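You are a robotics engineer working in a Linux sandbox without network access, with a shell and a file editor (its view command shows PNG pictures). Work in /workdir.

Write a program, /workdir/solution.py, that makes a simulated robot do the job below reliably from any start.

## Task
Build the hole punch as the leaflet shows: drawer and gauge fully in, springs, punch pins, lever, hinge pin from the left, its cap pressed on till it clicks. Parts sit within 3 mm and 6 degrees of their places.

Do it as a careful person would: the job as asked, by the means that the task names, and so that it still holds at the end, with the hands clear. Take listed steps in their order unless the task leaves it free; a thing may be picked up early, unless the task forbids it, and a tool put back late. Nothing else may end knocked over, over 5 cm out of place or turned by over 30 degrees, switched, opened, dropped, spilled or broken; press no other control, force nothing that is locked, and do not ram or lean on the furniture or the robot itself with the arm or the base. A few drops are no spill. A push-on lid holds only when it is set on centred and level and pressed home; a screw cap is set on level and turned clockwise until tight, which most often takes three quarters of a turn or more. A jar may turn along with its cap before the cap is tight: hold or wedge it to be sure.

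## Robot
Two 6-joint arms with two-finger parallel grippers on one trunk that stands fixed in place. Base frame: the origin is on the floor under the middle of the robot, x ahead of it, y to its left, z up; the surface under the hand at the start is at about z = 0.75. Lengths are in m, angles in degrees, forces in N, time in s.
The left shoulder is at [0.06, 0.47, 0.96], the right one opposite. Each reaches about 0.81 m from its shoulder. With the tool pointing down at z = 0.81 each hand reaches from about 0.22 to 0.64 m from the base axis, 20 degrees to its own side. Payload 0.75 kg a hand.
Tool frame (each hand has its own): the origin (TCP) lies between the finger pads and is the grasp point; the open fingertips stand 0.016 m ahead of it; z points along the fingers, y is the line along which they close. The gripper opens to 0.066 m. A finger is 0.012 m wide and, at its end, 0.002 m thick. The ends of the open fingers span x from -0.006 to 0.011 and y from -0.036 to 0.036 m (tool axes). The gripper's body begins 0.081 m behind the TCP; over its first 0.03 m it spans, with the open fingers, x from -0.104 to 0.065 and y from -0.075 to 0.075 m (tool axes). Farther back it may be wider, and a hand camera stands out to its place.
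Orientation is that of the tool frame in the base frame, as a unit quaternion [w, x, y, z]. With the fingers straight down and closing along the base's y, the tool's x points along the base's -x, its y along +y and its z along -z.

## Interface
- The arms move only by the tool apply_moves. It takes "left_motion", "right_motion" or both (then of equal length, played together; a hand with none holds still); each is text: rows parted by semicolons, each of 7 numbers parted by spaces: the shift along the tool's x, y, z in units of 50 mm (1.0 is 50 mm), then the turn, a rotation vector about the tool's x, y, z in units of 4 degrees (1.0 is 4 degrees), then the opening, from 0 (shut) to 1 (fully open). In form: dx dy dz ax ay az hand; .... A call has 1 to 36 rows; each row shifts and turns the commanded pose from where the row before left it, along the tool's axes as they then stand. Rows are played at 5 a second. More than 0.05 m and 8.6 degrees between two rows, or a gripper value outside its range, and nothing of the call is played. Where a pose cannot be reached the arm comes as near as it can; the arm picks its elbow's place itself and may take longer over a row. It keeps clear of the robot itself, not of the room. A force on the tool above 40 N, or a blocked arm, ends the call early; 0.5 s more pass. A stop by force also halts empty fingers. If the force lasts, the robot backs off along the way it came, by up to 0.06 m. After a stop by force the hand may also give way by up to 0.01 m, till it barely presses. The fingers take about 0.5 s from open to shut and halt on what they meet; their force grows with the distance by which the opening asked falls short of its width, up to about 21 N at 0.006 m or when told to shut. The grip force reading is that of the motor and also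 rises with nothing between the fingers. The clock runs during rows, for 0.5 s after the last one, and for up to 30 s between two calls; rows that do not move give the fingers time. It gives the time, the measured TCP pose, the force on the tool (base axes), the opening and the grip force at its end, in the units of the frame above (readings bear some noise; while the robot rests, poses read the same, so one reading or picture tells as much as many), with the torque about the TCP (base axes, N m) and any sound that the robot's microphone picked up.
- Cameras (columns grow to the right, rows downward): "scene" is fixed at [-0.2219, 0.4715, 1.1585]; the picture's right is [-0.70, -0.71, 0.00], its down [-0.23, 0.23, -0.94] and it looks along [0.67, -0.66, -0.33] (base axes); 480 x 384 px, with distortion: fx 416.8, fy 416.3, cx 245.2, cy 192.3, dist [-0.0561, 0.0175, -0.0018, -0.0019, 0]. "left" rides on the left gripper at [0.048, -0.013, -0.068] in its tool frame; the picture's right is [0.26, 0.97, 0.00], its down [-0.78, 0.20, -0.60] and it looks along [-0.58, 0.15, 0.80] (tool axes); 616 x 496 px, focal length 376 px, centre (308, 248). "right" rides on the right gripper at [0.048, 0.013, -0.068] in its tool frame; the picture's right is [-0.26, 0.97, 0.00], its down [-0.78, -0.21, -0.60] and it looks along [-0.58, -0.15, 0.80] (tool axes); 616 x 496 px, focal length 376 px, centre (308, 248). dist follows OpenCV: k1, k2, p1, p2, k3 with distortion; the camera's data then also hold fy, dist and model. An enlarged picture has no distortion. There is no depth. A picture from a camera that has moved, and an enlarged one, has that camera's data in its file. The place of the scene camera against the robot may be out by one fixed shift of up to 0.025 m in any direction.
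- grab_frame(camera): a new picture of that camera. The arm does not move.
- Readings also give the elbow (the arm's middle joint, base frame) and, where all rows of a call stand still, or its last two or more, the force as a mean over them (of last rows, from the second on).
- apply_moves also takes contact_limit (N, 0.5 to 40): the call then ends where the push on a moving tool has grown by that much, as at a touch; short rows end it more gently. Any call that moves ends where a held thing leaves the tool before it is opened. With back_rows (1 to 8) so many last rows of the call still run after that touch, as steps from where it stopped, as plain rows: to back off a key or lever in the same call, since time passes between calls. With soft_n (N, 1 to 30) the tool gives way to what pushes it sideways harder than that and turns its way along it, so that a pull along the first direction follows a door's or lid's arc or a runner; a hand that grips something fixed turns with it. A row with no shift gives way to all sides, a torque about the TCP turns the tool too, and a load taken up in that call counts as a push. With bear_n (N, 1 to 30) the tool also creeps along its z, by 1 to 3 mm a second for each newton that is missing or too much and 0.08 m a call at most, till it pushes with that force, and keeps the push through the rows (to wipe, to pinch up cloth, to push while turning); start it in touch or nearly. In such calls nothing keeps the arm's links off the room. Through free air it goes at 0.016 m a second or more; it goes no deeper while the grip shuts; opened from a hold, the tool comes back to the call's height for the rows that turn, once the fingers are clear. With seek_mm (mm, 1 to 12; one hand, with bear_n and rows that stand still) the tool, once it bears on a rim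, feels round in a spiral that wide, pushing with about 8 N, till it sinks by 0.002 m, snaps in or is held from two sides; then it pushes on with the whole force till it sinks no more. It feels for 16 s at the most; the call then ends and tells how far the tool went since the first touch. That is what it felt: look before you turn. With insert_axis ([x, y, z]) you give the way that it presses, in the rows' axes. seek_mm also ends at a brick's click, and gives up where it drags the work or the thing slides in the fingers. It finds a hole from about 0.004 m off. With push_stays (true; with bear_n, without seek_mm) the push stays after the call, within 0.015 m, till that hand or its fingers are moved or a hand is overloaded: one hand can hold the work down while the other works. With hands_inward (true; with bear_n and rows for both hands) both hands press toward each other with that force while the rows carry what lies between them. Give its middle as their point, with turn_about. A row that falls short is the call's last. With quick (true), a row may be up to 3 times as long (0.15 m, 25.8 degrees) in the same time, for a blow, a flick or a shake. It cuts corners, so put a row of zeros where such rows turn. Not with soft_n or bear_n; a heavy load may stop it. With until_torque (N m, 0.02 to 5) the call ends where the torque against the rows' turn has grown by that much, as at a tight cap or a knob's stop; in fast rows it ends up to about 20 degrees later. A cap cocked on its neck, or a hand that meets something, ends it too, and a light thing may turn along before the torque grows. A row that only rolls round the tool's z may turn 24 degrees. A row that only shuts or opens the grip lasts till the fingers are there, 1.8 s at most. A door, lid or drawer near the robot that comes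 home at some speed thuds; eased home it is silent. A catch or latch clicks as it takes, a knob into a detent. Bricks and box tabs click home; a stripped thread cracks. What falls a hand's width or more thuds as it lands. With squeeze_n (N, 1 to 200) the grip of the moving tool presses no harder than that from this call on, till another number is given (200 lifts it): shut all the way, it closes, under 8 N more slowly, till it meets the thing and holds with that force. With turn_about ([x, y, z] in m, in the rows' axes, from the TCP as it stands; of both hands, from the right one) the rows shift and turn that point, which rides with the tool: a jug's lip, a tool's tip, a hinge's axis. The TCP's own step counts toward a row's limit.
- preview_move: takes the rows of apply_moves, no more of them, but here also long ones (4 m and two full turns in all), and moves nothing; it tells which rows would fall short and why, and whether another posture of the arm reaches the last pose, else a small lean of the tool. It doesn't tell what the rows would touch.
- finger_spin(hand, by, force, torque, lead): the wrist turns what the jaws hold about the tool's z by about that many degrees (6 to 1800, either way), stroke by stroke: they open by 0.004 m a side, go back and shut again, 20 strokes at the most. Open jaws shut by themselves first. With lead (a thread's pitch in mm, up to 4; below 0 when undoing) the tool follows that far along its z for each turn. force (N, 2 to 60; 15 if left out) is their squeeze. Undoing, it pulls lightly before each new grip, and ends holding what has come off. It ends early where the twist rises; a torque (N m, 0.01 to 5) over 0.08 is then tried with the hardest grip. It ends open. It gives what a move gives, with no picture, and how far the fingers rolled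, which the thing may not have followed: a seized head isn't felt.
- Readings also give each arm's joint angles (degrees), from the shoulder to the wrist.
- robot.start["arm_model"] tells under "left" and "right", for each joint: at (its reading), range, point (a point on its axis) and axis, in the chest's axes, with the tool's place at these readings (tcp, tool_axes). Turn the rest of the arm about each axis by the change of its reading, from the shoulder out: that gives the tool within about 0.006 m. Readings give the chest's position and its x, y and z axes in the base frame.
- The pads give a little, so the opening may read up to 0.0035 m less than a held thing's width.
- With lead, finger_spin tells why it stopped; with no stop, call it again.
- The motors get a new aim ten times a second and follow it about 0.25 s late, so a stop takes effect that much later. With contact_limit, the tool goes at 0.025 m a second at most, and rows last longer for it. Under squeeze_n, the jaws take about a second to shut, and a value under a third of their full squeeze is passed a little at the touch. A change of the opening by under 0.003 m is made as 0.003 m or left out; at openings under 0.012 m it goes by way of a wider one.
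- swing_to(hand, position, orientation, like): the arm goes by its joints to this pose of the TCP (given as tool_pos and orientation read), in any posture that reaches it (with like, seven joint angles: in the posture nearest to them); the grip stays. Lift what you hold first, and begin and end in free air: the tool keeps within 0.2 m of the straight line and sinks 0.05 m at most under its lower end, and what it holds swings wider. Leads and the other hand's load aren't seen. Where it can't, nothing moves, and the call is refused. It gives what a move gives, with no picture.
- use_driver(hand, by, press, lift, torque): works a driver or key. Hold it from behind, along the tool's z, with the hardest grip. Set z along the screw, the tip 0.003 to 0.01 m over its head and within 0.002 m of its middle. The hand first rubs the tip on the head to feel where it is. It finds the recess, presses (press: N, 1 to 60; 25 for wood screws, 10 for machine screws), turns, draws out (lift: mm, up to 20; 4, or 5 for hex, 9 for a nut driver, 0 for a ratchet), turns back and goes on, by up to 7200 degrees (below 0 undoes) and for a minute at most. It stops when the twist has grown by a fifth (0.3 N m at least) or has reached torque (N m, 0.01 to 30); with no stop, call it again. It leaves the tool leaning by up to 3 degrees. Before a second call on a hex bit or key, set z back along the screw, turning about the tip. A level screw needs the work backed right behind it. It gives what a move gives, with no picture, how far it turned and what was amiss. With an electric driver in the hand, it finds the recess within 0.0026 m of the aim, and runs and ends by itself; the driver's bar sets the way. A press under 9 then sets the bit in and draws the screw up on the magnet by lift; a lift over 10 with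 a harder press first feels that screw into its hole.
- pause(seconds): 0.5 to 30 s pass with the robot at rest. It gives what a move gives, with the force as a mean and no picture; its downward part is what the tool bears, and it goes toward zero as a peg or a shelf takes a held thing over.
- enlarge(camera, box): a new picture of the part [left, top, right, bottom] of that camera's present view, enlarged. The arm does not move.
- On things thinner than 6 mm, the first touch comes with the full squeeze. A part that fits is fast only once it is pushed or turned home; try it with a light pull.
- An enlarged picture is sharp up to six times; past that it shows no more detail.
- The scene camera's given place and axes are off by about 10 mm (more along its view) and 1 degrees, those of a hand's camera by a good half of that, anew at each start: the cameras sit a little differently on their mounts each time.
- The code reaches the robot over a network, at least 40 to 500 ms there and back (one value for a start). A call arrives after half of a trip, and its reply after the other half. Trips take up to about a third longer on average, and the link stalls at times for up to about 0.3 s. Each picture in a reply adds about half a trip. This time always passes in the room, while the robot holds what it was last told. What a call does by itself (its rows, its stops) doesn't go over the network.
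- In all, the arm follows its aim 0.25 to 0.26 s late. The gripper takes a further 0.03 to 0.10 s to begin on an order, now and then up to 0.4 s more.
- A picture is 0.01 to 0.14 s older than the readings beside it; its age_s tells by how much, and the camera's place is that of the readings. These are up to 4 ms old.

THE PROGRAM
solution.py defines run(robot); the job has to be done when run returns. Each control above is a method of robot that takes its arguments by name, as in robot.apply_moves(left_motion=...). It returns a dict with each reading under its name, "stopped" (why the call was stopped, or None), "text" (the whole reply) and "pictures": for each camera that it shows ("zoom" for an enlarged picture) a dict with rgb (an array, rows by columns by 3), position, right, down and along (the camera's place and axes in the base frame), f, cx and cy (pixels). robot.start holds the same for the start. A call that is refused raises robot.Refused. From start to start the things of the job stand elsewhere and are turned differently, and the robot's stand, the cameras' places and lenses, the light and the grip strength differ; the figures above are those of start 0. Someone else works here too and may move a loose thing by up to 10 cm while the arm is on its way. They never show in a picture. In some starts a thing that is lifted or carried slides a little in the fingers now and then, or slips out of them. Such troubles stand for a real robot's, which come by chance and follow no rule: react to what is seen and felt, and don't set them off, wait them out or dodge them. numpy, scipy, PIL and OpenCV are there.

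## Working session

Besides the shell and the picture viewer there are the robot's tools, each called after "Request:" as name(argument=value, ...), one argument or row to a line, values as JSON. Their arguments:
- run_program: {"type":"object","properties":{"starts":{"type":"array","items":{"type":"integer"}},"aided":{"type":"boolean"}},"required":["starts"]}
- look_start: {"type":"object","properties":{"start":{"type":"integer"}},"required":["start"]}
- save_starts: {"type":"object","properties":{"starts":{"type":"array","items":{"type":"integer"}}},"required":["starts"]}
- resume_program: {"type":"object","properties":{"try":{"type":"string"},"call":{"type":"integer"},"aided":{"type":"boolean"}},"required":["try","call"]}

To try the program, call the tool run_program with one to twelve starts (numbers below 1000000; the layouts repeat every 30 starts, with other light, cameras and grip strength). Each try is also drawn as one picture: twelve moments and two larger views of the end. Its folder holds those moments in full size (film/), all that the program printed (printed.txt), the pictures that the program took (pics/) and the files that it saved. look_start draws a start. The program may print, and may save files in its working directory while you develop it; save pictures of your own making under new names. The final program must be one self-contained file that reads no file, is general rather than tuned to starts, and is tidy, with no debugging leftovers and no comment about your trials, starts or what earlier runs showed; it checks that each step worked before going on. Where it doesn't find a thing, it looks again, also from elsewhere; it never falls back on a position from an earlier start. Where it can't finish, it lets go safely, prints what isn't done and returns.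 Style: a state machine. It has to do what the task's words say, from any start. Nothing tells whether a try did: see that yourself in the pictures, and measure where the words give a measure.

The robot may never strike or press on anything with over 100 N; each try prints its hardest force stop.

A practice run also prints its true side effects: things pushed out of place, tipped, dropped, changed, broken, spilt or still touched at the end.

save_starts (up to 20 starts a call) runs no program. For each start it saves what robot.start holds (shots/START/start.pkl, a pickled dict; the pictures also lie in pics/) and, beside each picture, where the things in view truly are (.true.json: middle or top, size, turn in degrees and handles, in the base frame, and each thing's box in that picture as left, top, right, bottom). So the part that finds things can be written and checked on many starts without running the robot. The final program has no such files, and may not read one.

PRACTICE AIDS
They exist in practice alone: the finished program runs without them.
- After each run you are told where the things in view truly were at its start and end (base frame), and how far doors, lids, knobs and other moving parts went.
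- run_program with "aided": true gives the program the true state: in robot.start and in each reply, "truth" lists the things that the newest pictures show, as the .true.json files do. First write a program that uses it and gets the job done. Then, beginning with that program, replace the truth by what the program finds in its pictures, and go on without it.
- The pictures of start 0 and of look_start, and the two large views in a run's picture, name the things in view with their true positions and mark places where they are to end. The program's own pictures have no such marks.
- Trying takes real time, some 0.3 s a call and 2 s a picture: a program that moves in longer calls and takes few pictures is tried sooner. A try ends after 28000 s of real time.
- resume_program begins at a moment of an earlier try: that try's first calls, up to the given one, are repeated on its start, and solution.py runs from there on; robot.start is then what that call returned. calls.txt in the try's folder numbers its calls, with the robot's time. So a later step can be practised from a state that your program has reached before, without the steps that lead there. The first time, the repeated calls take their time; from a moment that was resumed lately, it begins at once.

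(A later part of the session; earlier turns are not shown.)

```bash
cd /workdir; cat src/g_arm.py src/h_scene.py
```

```text
# ---------------------------------------------------------------- moving the arms

FULL_GAP = 0.066
CAMERA_PLACES = {"left": (0.048, -0.013, -0.068), "right": (0.048, 0.013, -0.068)}
STIFFNESS = np.array([70, 230, 200, 10, 50, 10])


def pose_from(position, quaternion):
    return pose(position, Rotation.from_quat(np.roll(quaternion, -1)).as_matrix())


def camera_pose(picture):
    return pose(picture["position"], Rotation.from_matrix(np.c_[picture["right"], picture["down"], picture["along"]]).as_matrix())


class Arm:
    """One arm's readings, and the aim that its rows have built up."""

    def __init__(self, start, hand):
        self.hand = hand
        self.shoulder = pose(np.add(start["chest position"], start["arm_model"][hand]["point"][1]))
        self.misread, self.drag = np.zeros(3), np.ones(6)
        self.read(start)
        self.aim, self.opening = self.joints, self.gap
        self.mount = pose(CAMERA_PLACES[hand], self.told[:3, :3].T @ camera_pose(start["pictures"][hand])[:3, :3])

    def read(self, reply):
        self.told = pose_from(reply[f"{self.hand}_tool_pos"], reply[f"{self.hand}_orientation"])
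        self.joints = backward(inverse(self.shoulder) @ moved(self.told, self.misread))
        self.gap, self.force = reply[f"{self.hand}_finger_gap"], np.array(reply[f"{self.hand}_force"])

    def read_camera(self, picture):
        """A picture tells the pose more finely than the readings, which are brought into line with it."""
        tool = camera_pose(picture) @ inverse(self.mount)
        self.joints = backward(inverse(self.shoulder) @ tool)
        self.misread += 0.4 * np.clip(tool[:3, 3] - self.told[:3, 3] - self.misread, -MM, MM)

    def lead(self, joints):
        sag, friction = sag_and_friction(joints)
        return sag, friction * self.drag

    def resting_aim(self, joints=None):
        joints = self.joints if joints is None else joints
        return joints + self.lead(joints)[0]

    def sliding_aims(self, path):
        """Aims that carry the joints along a path against weight and friction."""
        padded = np.vstack([self.joints, self.joints, path, path[-1]])
        way = np.tanh((padded[3:] - padded[:-3]) / (0.04 * DEG))
        sag, friction = self.lead(path)
        aims = path + sag + friction * way
        return np.vstack([aims, aims[-1], aims[-1], aims[-1]]), way[-1]

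    def learn(self, target, way):
        """Where a free move has ended tells where the robot's aim truly lies, and how strong the friction is."""
        short = target - self.joints
        self.aim = self.aim - 0.35 * short / max(1, np.abs(short).max() / (2 * DEG))
        sliding = np.clip(short, -0.3 * DEG, 0.3 * DEG) * (np.abs(way) > 0.9)
        self.drag = np.clip(self.drag + 0.05 * sliding * way / self.lead(target)[1], 0.6, 1.7)

    def rows(self, aims, openings):
        rows = []
        for aim, opening in zip(aims, openings):
            step = difference(forward(self.aim), forward(aim))
            numbers = np.r_[step[:3] / 0.05, step[3:] / (4 * DEG), np.clip(opening / FULL_GAP, 0, 1)]
            rows.append(" ".join(f"{number:.6f}" for number in numbers))
            self.aim, self.opening = aim, opening
        return ";".join(rows)


def timed(path, pace):
    """Spreads a path of joint angles over rows, easing in and out; pace is a share of the top speed."""
    tools = forward(path)
    steps = np.array([size_of(difference(a, b)) for a, b in zip(tools, tools[1:])])
    cost = np.maximum((steps / [42, 7]).max(1), np.abs(np.diff(path, axis=0)).max(1) / (9 * DEG)) / pace
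    clock = np.r_[0, np.cumsum(cost + 1e-9)]
    count = int(np.ceil(clock[-1])) + 2
    speed = np.minimum(1, np.minimum(np.arange(count) + 1, count - np.arange(count)) / 3 + 0.17)
    times = np.cumsum(speed) / speed.sum() * clock[-1]
    return np.array([np.interp(times, clock, column) for column in path.T]).T


class Mover:
    """Sends rows to the robot and keeps the belief in step with the readings."""

    def __init__(self, robot, belief):
        self.robot, self.belief = robot, belief
        self.arms = {hand: Arm(robot.start, hand) for hand in HANDS}
        self.heard = ""

    def take(self, reply):
        for hand, arm in self.arms.items():
            arm.read(reply)
            self.belief.read_joints(hand, arm.joints)
        self.heard += reply["text"]
        return reply

    def anchor(self, hand):
        """Sets the robot's aim outright to where the arm stands, so that the rows count from a known pose."""
        arm = self.arms[hand]
        arm.aim = arm.resting_aim()
        aim = arm.shoulder @ forward(arm.aim)
        try:
            self.take(self.robot.swing_to(hand=hand, position=aim[:3, 3].tolist(),
                                          orientation=np.roll(Rotation.from_matrix(aim[:3, :3]).as_quat(), 1).tolist()))
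        except self.robot.Refused:
            pass

    def play(self, aims, openings=None):
        """Plays aims for one or both hands. Gives the reason if the robot stopped short."""
        count = max(len(a) for a in aims.values())
        for first in range(0, count, 36):
            index = np.arange(first, min(count, first + 36))
            motion = {}
            for hand, mine in aims.items():
                opening = np.atleast_1d((openings or {}).get(hand, self.arms[hand].opening))
                motion[f"{hand}_motion"] = self.arms[hand].rows(np.take(mine, index, 0, mode="clip"), np.take(opening, index, mode="clip"))
            reply = self.take(self.robot.apply_moves(**motion))
            reason = reply["stopped"] or next((key for key in reply if "out of reach" in key), None)
            if reason:
                for hand in aims:
                    self.anchor(hand)
                return reason
        return None

    def follow(self, hand, path, pace=1.0, opening=None, free=True):
        """Moves along a path of joint angles and comes to rest at its end."""
        arm = self.arms[hand]
        path = timed(np.vstack([arm.joints, path]), pace)
        aims, way = arm.sliding_aims(path)
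        reason = self.play({hand: np.vstack([aims, arm.resting_aim(path[-1])])}, None if opening is None else {hand: opening})
        if free and not reason:
            arm.learn(path[-1], way)
        return reason

    def line_to(self, hand, tool, start=None):
        """Joint angles along the straight way to a pose of the tool."""
        start = self.belief.world(hand) if start is None else start
        step = difference(start, tool)
        count = int(max(size_of(step)) / 10) + 1
        return self.belief.joints_for(hand, np.array([stepped(start, step * (k + 1) / count) for k in range(count)]))

    def glide(self, hand, tool, pace=0.3, opening=None, free=True):
        return self.follow(hand, self.line_to(hand, tool), pace, opening, free)

    def settle(self, hand, tool, within, point=Grip.PINCH, pace=0.15):
        """Brings a point of the tool to its place within so many millimetres, as far as the readings tell."""
        for _ in range(3):
            shift, angle = size_of(difference(self.belief.world(hand) @ pose(point), tool @ pose(point)))
            reason = (shift > within or angle > within) and self.glide(hand, tool, pace)
            if reason:
                return reason
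        return None

    def set_opening(self, hand, opening, rows=1):
        """Opens or shuts the fingers, over several rows for a gentle touch."""
        arm = self.arms[hand]
        openings = np.linspace(min(arm.opening, arm.gap + 0.006), opening, rows + 1)[1:]
        return self.play({hand: [arm.aim] * (rows + 4)}, {hand: openings})


# ---------------------------------------------------------------- the things on the board, and looking at them

def other(hand):
    return HANDS[hand == "left"]


def lying_doubt(place, shift_mm, yaw_deg, lift_mm=0.3, tip_deg=0.4):
    """Covariance of the pose of a thing that rests on something level."""
    return spread([shift_mm, shift_mm, lift_mm], [tip_deg, tip_deg, yaw_deg], pose(rotation=place[:3, :3].T))


class Scene:
    """The things whose places are known, the room they take, and the pictures that keep them up to date."""
    MODEL_ERROR = spread(0.12, 0.12)

    def __init__(self, robot):
        self.robot, self.belief = robot, Belief()
        self.mover = Mover(robot, self.belief)
        self.arms = self.mover.arms
        self.shapes = {None: BOARD}
        self.lenses = {hand: View(robot.start["pictures"][hand]) for hand in HANDS}
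        stand = inverse(pose([0.37, -0.04, 0.762]))
        self.belief.put("stand", None, stand, spread([70, 100, 6], [0.3, 0.3, 4], inverse(stand)))
        for hand, arm in self.arms.items():
            self.belief.put_arm(hand, arm.shoulder, arm.joints, arm.mount)

    def enter(self, name, shape, place, covariance):
        self.shapes[name] = shape
        self.belief.put(name, None, place, covariance)

    def forget(self, name):
        self.shapes.pop(name, None)

    def swap(self, a, b):
        """Lets two parts that are alike change names."""
        for table in (self.belief.local, self.belief.parent, self.belief.slot):
            table[a], table[b] = table[b], table[a]

    def held_by(self, hand):
        return next((name for name in self.shapes if name and self.belief.parent[name] == hand), None)

    def hand_shape(self, hand, gap=None):
        return make_fingers(round((self.arms[hand].gap if gap is None else gap) / MM), True)

    def corners(self, name):
        return apply(self.belief.world(name), self.shapes[name].corners)

    def things(self, but=()):
        return [(shape, self.belief.world(name)) for name, shape in self.shapes.items() if name not in but]

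    def picture(self, hand, points=None, margin=0.012):
        """A picture from a hand's camera; enlarged on the points, if there are any."""
        camera, arm = f"{hand} camera", self.arms[hand]
        if points is None:
            picture = self.robot.grab_frame(camera=hand)["pictures"][hand]
        else:
            picture = self.robot.enlarge(camera=hand, box=self._box(hand, points, margin))["pictures"]["zoom"]
        arm.read_camera(picture)
        self.belief.read_joints(hand, arm.joints)
        view = View(picture, self.belief.world(camera))
        view.hand, view.wide = hand, points is None
        return view

    def _box(self, hand, points, margin):
        lens = self.lenses[hand]
        local = apply(inverse(self.belief.world(f"{hand} camera")), np.atleast_2d(points))
        pixels, full = lens.project(local), lens.size
        need = np.ptp(pixels, axis=0) + 2 * margin * lens.f / max(local[:, 2].min(), 0.05)
        size = full * np.clip((need / full).max(), 1 / 5, 0.98)
        corner = np.clip((pixels.min(0) + pixels.max(0) - size) / 2, 0, full - size)
        return [int(round(number)) for number in np.r_[corner, corner + size]]

    def shows(self, hand, cameras, points):
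        """How well each camera pose shows each point, past the open fingers."""
        view = self.lenses[hand]
        view.camera, view.hands = self.belief.local[f"{hand} camera"], [(make_fingers(66), np.eye(4), 0)]
        free = cv2.erode(1 - Evidence.cover(view), np.ones((41, 41), np.uint8), borderValue=0)
        local = np.einsum("kni,kij->knj", points - cameras[:, None, :3, 3], cameras[:, :3, :3])
        column, row = np.moveaxis(np.clip(view.project(local), 0, view.size - 1).astype(int), -1, 0)
        return free[row, column] * np.clip((0.5 - np.linalg.norm(local, axis=2)) / 0.2, 0, 1)

    def stage(self, view):
        """Gives a new view the present poses of its camera and of the hands."""
        hand, world = view.hand, self.belief.world
        view.camera = world(f"{hand} camera")
        gap = self.arms[hand].gap + 0.002 * (self.held_by(hand) is not None)
        view.hands = [(make_fingers(round(gap / MM, 1)), world(hand), 0.7 * MM), (self.hand_shape(other(hand)), world(other(hand)), 1.5 * MM)]

    def screen(self, view, but):
        view.screens = view.hands + [(shape, place, 0.0) for shape, place in self.things(but)]

    def _surprise(self, view, name):
        """Which pose may be much farther off than thought, by how much, and where to start looking for it."""
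        place = self.belief.world(name)
        if name is None:
            return view.hand, spread(4, 1.2), []
        if self.belief.parent[name] in HANDS:
            pinch = inverse(self.belief.local[name]) @ pose(Grip.PINCH)
            swings = [place @ pinch @ pose(rotation=turn(Y * angle * DEG)) @ inverse(pinch) for angle in (8, -8, 16, -16, 25, -25)]
            return name, spread([3, 0.4, 3], [1.5, 8, 1.5], pinch), swings
        shifts = [moved(place, 0.008 * np.array([np.cos(angle), np.sin(angle), 0])) for angle in np.arange(6) * 60 * DEG]
        return name, lying_doubt(place, 5, 5, *((0.3, 0.5) if name == "base" else (1.5, 4))), shifts

    def measure(self, view, name):
        """Fits a thing in a new view and, if enough of its edges are there, takes that into the belief."""
        belief, camera = self.belief, f"{view.hand} camera"
        self.stage(view)
        self.screen(view, [name])
        sights, guess = [(view, self.shapes[name])], belief.world(name)
        prior = belief.doubt(name, camera) + self.MODEL_ERROR
        fit = fit_shape(sights, guess, prior)
        if fit.support < 0.8 and fit.count > 25 and (name or view.wide):
            link, looser, starts = self._surprise(view, name)
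            belief.loosen(link, looser)
            wide_prior = belief.doubt(name, camera) + self.MODEL_ERROR
            rival = fit_shape(sights, guess, wide_prior)
            for start in starts if max(fit.support, rival.support) < 0.58 and fit.count > 80 else []:
                rival = max(rival, fit_shape(sights, guess, wide_prior, start, wide_prior / 4), key=lambda it: it.support * (it.count > 60))
            if rival.support > max(fit.support + 0.07 + 12 / fit.count, 0.5) and rival.count > 0.7 * fit.count:
                fit, prior = rival, wide_prior
            else:
                belief.loosen(link, -looser)
        fit.taken = fit.support > 0.4 and fit.count > 15
        if fit.taken:
            belief.correct(name, camera, fit.pose, fit.covariance, prior)
            self.stage(view)
        return fit

    def look(self, hand, names=(), points=None, margin=0.012):
        """Takes a picture and measures the board, the punch's base and the named things in it."""
        view = self.picture(hand, points, margin)
        view.fits = {name: self.measure(view, name) for name in dict.fromkeys((None, "base", *names)) if name in self.shapes}
        return view

    def find_board(self, hand):
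        """Searches a picture for the board with the base on it."""
        view, camera = self.picture(hand), f"{hand} camera"
        self.stage(view)
        view.screens = view.hands
        shape = Shape().add(BOARD).add(BASE).finish(1.0)
        core = Shape().box((-75, 75), (-85, 85), (0, 0.6)).add(BASE).finish(1.0)
        prior = self.belief.doubt(None, camera) + self.MODEL_ERROR
        region = [(-span, span) for span in np.minimum(2.5 * np.sqrt(np.diag(prior)[:2]), 0.2)]
        starts = search([Evidence(view, [], 4)], core, [np.eye(4)], np.arange(-15, 16, 5), region, 4 * MM, 5)
        fits = [fit_shape([(view, core)], np.eye(4), prior, start, spread(6, 3)) for _, start in starts]
        fit = max(fits, key=lambda fit: fit.support * min(fit.count, 300))
        fit = fit_shape([(view, shape)], np.eye(4), prior, fit.pose, fit.covariance * 9)
        if fit.support < 0.35 or fit.count < 100:
            return False
        self.belief.correct(None, camera, fit.pose, fit.covariance, prior)
        if "base" not in self.shapes:
            self.enter("base", BASE, np.eye(4), lying_doubt(np.eye(4), 1.5, 1.0, 0.1, 0.05))
        return True

    def find_fingers(self, hand):
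        """Finds how the camera sits on its hand, from the fingers at several openings."""
        sights = []
        for opening in (0.02, 0.04, FULL_GAP):
            self.mover.set_opening(hand, opening)
            sights.append((self.picture(hand), make_fingers(round(self.arms[hand].gap / MM, 1))))
        camera = f"{hand} camera"
        for view, _ in sights:
            view.camera = self.belief.world(camera)
        guess, prior = self.belief.world(hand), self.belief.doubt(hand, camera) + spread(0.1, 0.1)
        fit = fit_fingers(sights, guess, prior)
        if fit.support > 0.5:
            self.belief.correct(hand, camera, fit.pose, fit.covariance, prior)
        return fit.support > 0.5

    def clearance(self, hand, tool, gap=None, load=None, but=(), within=0.03):
        """Least distance of a hand, and of a load given as shape and pose in the tool, from everything else."""
        bodies = [(self.hand_shape(hand, gap), tool)] + ([(load[0], tool @ load[1])] if load else [])
        things = self.things((*but, self.held_by(hand) or "")) + [(LEAFLET, np.eye(4)), (TABLE, np.eye(4))]
        gaps = [shape.gap_to(body, inverse(place) @ where, within) for shape, place in things for body, where in bodies]
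        return min(gaps)

    def arm_clearance(self, hand, joints, other_joints=None):
        """Least distance from the other arm, were this one to stand at these joint angles."""
        other_joints = self.arms[other(hand)].joints if other_joints is None else other_joints
        limbs = []
        for name, angles in ((hand, joints), (other(hand), other_joints)):
            elbow, wrist, tool = chain(angles)
            limbs.append(apply(self.arms[name].shoulder, np.vstack([np.linspace(elbow, wrist, 7), apply(tool, [[0, 0, -0.15]])])))
        links = np.linalg.norm(limbs[0][:, None] - limbs[1], axis=2).min() - 0.11
        relative = inverse(self.belief.tool_at(hand, joints)) @ self.belief.tool_at(other(hand), other_joints)
        return min(links, self.hand_shape(hand).gap_to(self.hand_shape(other(hand)), relative, 0.05))
```

```bash
cd /workdir; cat src/i_routes.py src/j_finder.py src/k_plans.py
```

```text
# ---------------------------------------------------------------- ways through the room

DOWN = np.diag([-1.0, 1.0, -1.0])


class Trouble(Exception):
    """A step did not go as planned."""


def facing(yaw, lean):
    """The tool's axes when it points down, leaning by some degrees, with its camera looking toward the yaw."""
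    return turn(Z * yaw * DEG) @ turn(Y * -lean * DEG) @ DOWN


class Router:
    """Finds viewpoints and free ways, and goes along them."""

    def __init__(self, scene):
        self.scene, self.belief, self.mover = scene, scene.belief, scene.mover

    def load(self, hand):
        name = self.scene.held_by(hand)
        return name and (self.scene.shapes[name], self.belief.local[name])

    def reachable(self, hand, tool, margin=4):
        return joint_margin(self.belief.joints_for(hand, tool)) > margin

    def _above(self, hand, tool, height):
        """The pose so much higher, drawn in toward the shoulder where the arm would be stretched out."""
        inward = unit((self.belief.world(f"{hand} shoulder") - tool)[:3, 3] * (X + Y))
        tops = np.array([moved(tool, height * (Z + inward * share)) for share in np.linspace(0, 1, 11)])
        bends = self.belief.joints_for(hand, tops)[:, 2]
        return tops[np.argmax(np.minimum(bends, min(45 * DEG, self.belief.joints_for(hand, tool)[2] - DEG)))]

    def way_to(self, hand, goal, margin, gap=None):
        """The lowest way that goes up, across and down and keeps the margin; None if there is none."""
        start, load = self.belief.world(hand), self.load(hand)
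        floor = max(start[2, 3], goal[2, 3])
        for rise in (0, 0.02, 0.045, 0.075, 0.11, 0.15):
            level = max(floor, min(start[2, 3], goal[2, 3]) + rise)
            tops = [self._above(hand, end, level - end[2, 3]) if rise else end for end in (start, goal)]
            first, last = (self.belief.joints_for(hand, top) for top in tops)
            across = np.linspace(first, last, int(np.abs(last - first).max() / (2.5 * DEG)) + 2)
            path = np.vstack([self.mover.line_to(hand, tops[0]), across, self.mover.line_to(hand, goal, tops[1])])
            if joint_margin(path[1:]).min() > min(0, joint_margin(path[0])) and self._free(hand, path, across, margin, gap, load):
                return path
        return None

    def _free(self, hand, path, across, margin, gap, load):
        def room(joints):
            return self.scene.clearance(hand, self.belief.tool_at(hand, joints), gap, load, within=margin + MM)

        ends = min(room(path[0]), room(path[-1]), margin) - MM
        arm_ends = min(self.scene.arm_clearance(hand, path[0]), self.scene.arm_clearance(hand, path[-1]), 0.035) - 3 * MM
        return (all(room(joints) > margin for joints in across[1:-1]) and all(room(joints) > ends for joints in path[::2])
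                and all(self.scene.arm_clearance(hand, joints) > arm_ends for joints in path[::2]))

    def travel(self, hand, goal, opening=None):
        """Takes the tool to a pose in free air; the other arm makes way if it has to."""
        gap = max(self.scene.arms[hand].gap, opening or 0)
        for margin, make_way in ((0.015, False), (0.015, True), (0.006, False)):
            if make_way and not self.scene.held_by(other(hand)):
                self.park(other(hand))
            path = self.way_to(hand, goal, margin, gap)
            if path is not None:
                reason = self.mover.follow(hand, path, 0.5 if self.scene.held_by(hand) else 0.9, opening)
                if reason:
                    raise Trouble(f"the {hand} hand was stopped on its way: {reason}")
                return
        raise Trouble(f"there is no free way for the {hand} hand")

    def park(self, hand):
        """Takes an arm to its own side, high over the table."""
        side = 1 if hand == "left" else -1
        goal = self.belief.world("stand") @ pose([0.32, side * 0.40, 1.02], facing(-side * 15, 0))
        if size_of(difference(self.belief.world(hand), goal))[0] > 30:
            ways = (self.way_to(hand, goal, margin) for margin in (0.015, 0.003))
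            path = next((way for way in ways if way is not None), None)
            if path is None:
                path = self.belief.joints_for(hand, np.array([self._above(hand, self.belief.world(hand), 0.08), goal]))
            self.mover.follow(hand, path, 0.9)

    def viewpoints(self, hand, target, dislike, distances, spots=((0, -0.2),), leans=range(-30, 31, 10)):
        """Reachable tool poses whose camera sees the target, best first; dislike rates the lines of view in degrees."""
        mount = self.belief.local[f"{hand} camera"]
        axes = np.array([facing(yaw, lean) for yaw in range(-180, 180, 15) for lean in leans])
        tools, costs = [], []
        for (rank, distance), (place, spot) in itertools.product(enumerate(distances), enumerate(spots)):
            ray = mount[:3, :3] @ unit([*spot, 1])
            tool = np.tile(np.eye(4), (len(axes), 1, 1))
            tool[:, :3, :3], tool[:, :3, 3] = axes, target - axes @ (mount[:3, 3] + ray * distance)
            tools.append(tool)
            costs.append(dislike(axes @ ray) + 4 * rank + place)
        tools, costs = np.concatenate(tools), np.concatenate(costs)
        joints = self.belief.joints_for(hand, tools)
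        costs += np.abs(joints - self.scene.arms[hand].joints).sum(1) / DEG / 25 + np.abs(joints[:, 3]) / DEG / 10
        order = np.argsort(costs)
        order = order[joint_margin(joints[order]) > 8]
        return tools[order], joints[order], costs[order]

    def view_from_above(self, hand, target, sight=-Z, distances=(0.26, 0.3, 0.34)):
        """Takes a camera over a point; False if it cannot get there."""
        tools, angles, _ = self.viewpoints(hand, target, lambda rays: angle_between(rays, sight), distances)
        for tool, joints in zip(tools[:60], angles):
            if tool[2, 3] > 0.125 and self.scene.clearance(hand, tool, FULL_GAP) > 0.025:
                if self.scene.arm_clearance(hand, joints) < 0.045:
                    self.park(other(hand))
                self.travel(hand, tool, FULL_GAP)
                return True
        return False

    def watch(self, hand, points, partner_poses, but=()):
        """Takes a camera to where it sees the points, from across the working hand's view; False if it cannot."""
        scene, partner, arm = self.scene, other(hand), self.scene.arms[hand]
        target, mount = points.mean(0), self.belief.local[f"{hand} camera"]
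        partner_joints = [self.belief.joints_for(partner, tool) for tool in partner_poses]
        partner_sight = target - (partner_poses[-1] @ self.belief.local[f"{partner} camera"])[:3, 3]
        screens = scene.things(but) + [(scene.hand_shape(partner), tool) for tool in partner_poses]

        def dislike(rays):
            return np.maximum(0, np.abs(angle_between(rays, partner_sight) - 90) - 25) / 2

        def hidden(tool):
            eye = (tool @ mount)[:3, 3]
            return np.any([shape.hides(apply(inverse(place), eye), apply(inverse(place), points)) for shape, place in screens], 0).mean()

        spots = ((0, -0.2), (0, -0.38), (-0.35, -0.35), (0.35, -0.35))
        tools, angles, costs = self.viewpoints(hand, target, dislike, (0.19, 0.23, 0.27, 0.32), spots, range(-20, 51, 10))
        here = self.belief.world(hand)
        if arm.opening == FULL_GAP and not self.load(hand):
            sight = target - (here @ mount)[:3, 3]
            tools, angles = np.concatenate([[here], tools]), np.vstack([arm.joints, angles])
            costs = np.r_[dislike(sight) + (np.linalg.norm(sight) - 0.19) * 100, costs]
        costs = costs + 60 * (1 - scene.shows(hand, tools @ mount, points).mean(1)) + 100 * (tools[:, 2, 3] < 0.06)
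        queue = [(cost, k, False) for k, cost in enumerate(costs) if cost < 90]
        heapq.heapify(queue)
        while queue:
            cost, k, rated = heapq.heappop(queue)
            if not rated:
                heapq.heappush(queue, (cost + 50 * hidden(tools[k]), k, True))
            elif all(scene.arm_clearance(hand, angles[k], joints) > 0.04 for joints in partner_joints):
                if np.array_equal(tools[k], here):
                    return True
                path = self.way_to(hand, tools[k], 0.015, FULL_GAP) if scene.clearance(hand, tools[k], FULL_GAP) > 0.022 else None
                if path is not None:
                    return not self.mover.follow(hand, path, 0.9, FULL_GAP)
        return False


# ---------------------------------------------------------------- finding the parts

LEFT_SIDE, RIGHT_SIDE = ((-0.17, 0.15), (0.05, 0.42)), ((-0.17, 0.15), (-0.42, -0.02))
EVERYWHERE = ((-0.19, 0.17), (-0.43, 0.43))


def around(point, reach):
    return tuple((c - reach, c + reach) for c in point[:2])


def overhanging(kind):
    """A long part with one end on the table and its middle on the board's edge, or all on the table."""
    poses = [turned_about(kind.rests[0], np.zeros(3), turn(Y * pitch * DEG)) for pitch in (-12, -7, 7, 12, 0)]
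    return [moved(place, Z * (-0.012 - apply(place, kind.shape.corners)[:, 2].min())) for place in poses]


def leaning(kind):
    """A pin that has tipped against something."""
    return [turned_about(kind.rests[0], np.zeros(3), turn(Y * tip * DEG)) for tip in (20, 35, 50, 65)]


def haunts(kind, region):
    """Ways of resting and regions in which to search for a part, the likeliest first."""
    holders = {LEVER: at(98.7, 274.7, 19), HINGE_PIN: at(59.5, -209.6, 12.3, -90), CAP: at(115, -270, 12, 90)}
    if kind in holders:
        yield [moved(holders[kind], -holders[kind][:3, 3] * (X + Y))], around(holders[kind][:3, 3], 0.012), (-4, 0, 4)
    yaws = range(0, 360, 4 if kind.long else 12)
    upright = [rest for rest in kind.rests if kind.axis is not None and abs(rest[2, :3] @ kind.axis) > 0.99]
    lying = [rest for rest in kind.rests if not any(rest is it for it in upright)]
    yield (upright[:1], region, [0]) if kind.rests[0] is (upright or [None])[0] else (lying[:1], region, yaws)
    if kind in (DRAWER, GAUGE):
        (front, back), (right, left) = region
        for strip in (((front, -0.09), (right, left)), ((front, back), (0.315, left)), ((front, back), (right, -0.315))):
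            yield overhanging(kind), strip, yaws
    yield lying + (leaning(kind) if kind is PIN else []), region, yaws
    yield upright, region, [0]
    plate = [(max(low, -0.06), min(high, 0.06)) for low, high in region]
    yield [moved(rest, Z * 0.02) for rest in kind.rests[:2]], plate, yaws


class Finder:
    """Surveys the board from above and searches the pictures for parts."""

    def __init__(self, scene, router):
        self.scene, self.belief, self.router = scene, scene.belief, router

    def calibrate(self, hand):
        """Finds the fingers and the board with one hand's camera, from other places if need be."""
        side = 1 if hand == "left" else -1
        fingers = board = False
        for x, y, distance in ((0, 0, 0.33), (0, 0.07, 0.36), (-0.04, -0.05, 0.36), (0.05, 0.03, 0.3)):
            if self.router.view_from_above(hand, np.array([x, side * y, 0]), (0.2, -side * 0.35, -1), (distance, distance + 0.04)):
                fingers = fingers or self.scene.find_fingers(hand)
                board = fingers and self.scene.find_board(hand)
            if board:
                return
        raise Trouble(f"the {hand} camera does not find the board")

    def survey(self, region, most=5, views=()):
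        """Takes pictures from above until each spot of the region has been seen about twice."""
        views = list(views)
        cells = np.array(list(itertools.product(*(np.arange(low, high, 0.02) for low, high in region), [0.015])))
        spots = np.array(list(itertools.product(*(np.arange(low - 0.06, high + 0.06, 0.05) for low, high in region), [0.175, 0.21])))
        axes = [facing(yaw, lean) for yaw in range(-180, 180, 30) for lean in (-25, -10, 5)]
        tools = np.array([pose(spot, rotation) for spot in spots[np.abs(spots[:, 1]) < 0.36] for rotation in axes])
        options = {}
        for hand in HANDS if region[1][0] < -0.1 < 0.1 < region[1][1] else [HANDS[int(sum(region[1]) < 0)]]:
            mine = tools[joint_margin(self.belief.joints_for(hand, tools)) > 10]
            options[hand] = mine, self.scene.shows(hand, mine @ self.belief.local[f"{hand} camera"], cells)
        for _ in range(most):
            need = 0.35 ** sum((self.scene.shows(view.hand, view.camera[None], cells)[0] for view in views), np.zeros(len(cells)))
            if need.mean() < 0.14:
                break
            choices = []
            for hand, (mine, shown) in options.items():
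                effort = np.abs(self.belief.joints_for(hand, mine) - self.scene.arms[hand].joints).sum(1)
                worth = shown @ need * (1 - 0.03 * effort)
                choices += [(worth[k], hand, mine[k]) for k in np.argsort(-worth)[:40]]
            for _, hand, tool in sorted(choices, key=lambda choice: -choice[0]):
                if self.scene.clearance(hand, tool, FULL_GAP) > 0.025:
                    self.router.travel(hand, tool, FULL_GAP)
                    views.append(self.scene.look(hand))
                    break
        return views

    def _candidates(self, kind, views, places):
        known = self.scene.things()
        for view in views:
            self.scene.screen(view, [])
        rough, exact = ([Evidence(view, known, slack) for view in views] for slack in (3 if kind.long else 2, 1))
        for rests, region, yaws in places:
            found = []
            for _, start in search(rough, kind.shape, rests, yaws, region, (3 if kind.long else 1.5) * MM):
                level = abs(start[2, :3]).max() > 0.999
                doubt = lying_doubt(start, 3, 4, *((0.7, 1.5) if level else (3, 6)))
                fit = fit_shape([(view, kind.shape) for view in views], start, doubt)
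                centre = apply(fit.pose, kind.centre)
                free = all(shape.distance(apply(inverse(place), [centre]))[0] > 1.5 * MM for shape, place in known[1:])
                fit.score = sum(evidence.scores(kind.shape, fit.pose, np.zeros((1, 3)))[0] for evidence in exact)
                found += [fit] * int(free and fit.support > 0.5)
            yield found

    def find(self, name, kind, views, region):
        """Searches the views for one more part of a kind and enters it under that name."""
        best = None
        for found in self._candidates(kind, views, haunts(kind, region)):
            best = max(found + [best] * (best is not None), key=lambda fit: fit.score, default=None)
            if best is not None and best.score > 0.6:
                break
        if best is None or best.score < 0.3:
            return False
        place = kind.levelled(best.pose)
        level = abs(place[2, :3]).max() > 0.9995
        self.scene.enter(name, kind.shape, place, lying_doubt(place, 2, 2, *((0.4, 0.6) if level else (1.5, 3))))
        return True

    def find_again(self, name, kind, near=None):
        """Looks for a part round where it was, then over the whole board."""
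        self.scene.forget(name)
        views = []
        for region, most in [(around(near, 0.13), 3)] * (near is not None) + [(LEFT_SIDE, 4), (RIGHT_SIDE, 4), (EVERYWHERE, 4)]:
            region = tuple((max(a[0], b[0]), min(a[1], b[1])) for a, b in zip(region, EVERYWHERE))
            views = self.survey(region, most, views)
            if self.find(name, kind, views, region):
                return
        raise Trouble(f"the {name} is nowhere to be seen")


# ---------------------------------------------------------------- choosing hand and grip

HOVER, STAND_OFF = 0.04, 0.012


class Plan:
    """Which hand takes a part, how it holds it, and how the part is spun about its axis at each end."""

    def __init__(self, hand, grip, lean, cost):
        self.hand, self.grip, self.lean, self.cost = hand, grip, lean, cost
        self.hold = grip.tool(lean)
        self.pick_spin = self.place_spin = self.opening = self.release = None


class Planner:
    """Weighs grips for reach and room, at the pick and at the goal."""

    def __init__(self, scene):
        self.scene, self.belief = scene, scene.belief

    def _options(self, plan, name, kind, poses, gaps, picking, but=()):
        """The cheapest spin, with the widest opening, at which the hand fits at all the part's poses."""
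        spins = kind.spins()
        tools = np.array([[place @ spin @ plan.hold for place in poses] for spin in spins])
        joints = self.belief.joints_for(plan.hand, tools)
        margin = joint_margin(joints).min(1)
        stretch = np.maximum(0, 60 - joints[..., 2].min(1) / DEG)
        costs = 60 / np.maximum(margin, 1) + np.abs(joints[..., 3]).max(1) / DEG / 30 + stretch / 3
        slant = np.abs(tools[:, 0, 2, 1])
        usable = (margin > 4) & (tools[:, 0, 2, 2] < (-0.6 if plan.grip.width else -0.3)) & (slant < (0.2 if picking else 0.05))
        best = None
        for k in sorted(np.flatnonzero(usable), key=lambda k: costs[k] + 30 * slant[k]):
            if best is not None and costs[k] > best[0]:
                break
            for rank, gap in enumerate(gaps):
                room = min(self.scene.clearance(plan.hand, moved(tool, Z * 2 * MM * picking), gap, but=(name, *but), within=0.008)
                           for tool in tools[k])
                if room > 1.5 * MM:
                    cost = costs[k] + 30 * slant[k] + 3 * rank + (0.008 - room) / MM
                    best = (cost, spins[k], gap) if best is None or cost < best[0] else best
                    break
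        return best

    def plans(self, name, kind, source, goals, fitting, hands=HANDS, but=()):
        """All plans that take a part from a pose through the goal poses, the best first."""
        found = []
        for hand, grip in itertools.product(hands, kind.grips):
            for rank, lean in enumerate(grip.leans if grip.for_fitting or not fitting else ()):
                plan = Plan(hand, grip, lean, grip.cost + 2.5 * rank)
                pick = self._options(plan, name, kind, [source, moved(source, Z * HOVER)], grip.width + np.array([0.016, 0.009]), True)
                place = pick and self._options(plan, name, kind, goals, grip.width + np.array([0.008, 0.005]), not fitting, but)
                if place:
                    plan.cost += pick[0] + place[0]
                    (plan.pick_spin, plan.opening), (plan.place_spin, plan.release) = pick[1:], place[1:]
                    found.append(plan)
        return sorted(found, key=lambda plan: plan.cost)

    def to_seat(self, name, seat, source, hands=HANDS):
        base = self.belief.world("base")
        goals = [base @ seat.short(distance) for distance in (seat.let_go, seat.mouths[0] + STAND_OFF)]
        return self.plans(name, seat.kind, source, goals, True, hands)

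    def to_push(self, name, seat, short, hands=HANDS):
        """The best plan for shut fingertips that follow a part from so far short of its seat."""
        found = []
        for hand, (rank, lean) in itertools.product(hands, enumerate(seat.push.leans)):
            plan = Plan(hand, seat.push, lean, 2.5 * rank)
            way = [self.belief.world("base") @ seat.short(distance) for distance in np.linspace(0, short + STAND_OFF, 5)]
            place = self._options(plan, name, seat.kind, way, [0.0], False)
            if place:
                plan.cost, plan.place_spin = plan.cost + place[0], place[1]
                found.append(plan)
        return min(found, key=lambda plan: plan.cost, default=None)

    def stopover(self, name, seat, source, hands=HANDS):
        """A free spot on the board from which the part can be taken to its seat, and the plan to get it there."""
        kind, things = seat.kind, self.scene.things([None, name])
        spots = [pose([x, y, 0], turn(Z * yaw * DEG)) @ kind.rests[0] for yaw in range(0, 360, 30)
                 for x in (-0.1, -0.07, -0.03, 0.02) for y in np.arange(-0.24, 0.25, 0.03)]
        choices = []
        for spot in spots:
            corners = apply(spot, kind.shape.corners)
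            on_board = corners[:, 0].min() > -0.115 and np.abs(corners[:, 1]).max() < 0.34
            on_mat = ((np.abs(corners[:, 0]) < 0.08) & (np.abs(corners[:, 1]) < 0.09)).any()
            if on_board and not on_mat and self.scene.shapes[None].gap_to(kind.shape, moved(spot, Z * 0.004), 0.004) > 0.002:
                room = min(shape.gap_to(kind.shape, inverse(place) @ spot) for shape, place in things)
                ease = max(joint_margin(self.belief.joints_for(hand, spot @ kind.grips[0].tool(20))) for hand in hands)
                if room > 0.015 and ease > 6:
                    choices.append((np.linalg.norm(spot[:2, 3] - self.belief.world("stand")[:2, 3]) - room - min(ease, 25) / 500, spot))
        best = None
        for _, spot in sorted(choices, key=lambda choice: choice[0])[:60]:
            first = self.plans(name, kind, source, [spot, moved(spot, Z * HOVER)], False)
            second = first and self.to_seat(name, seat, spot, hands)
            if second and (best is None or first[0].cost + second[0].cost < best[0]):
                best = (first[0].cost + second[0].cost, spot, first[0])
        return best and best[1:]
```

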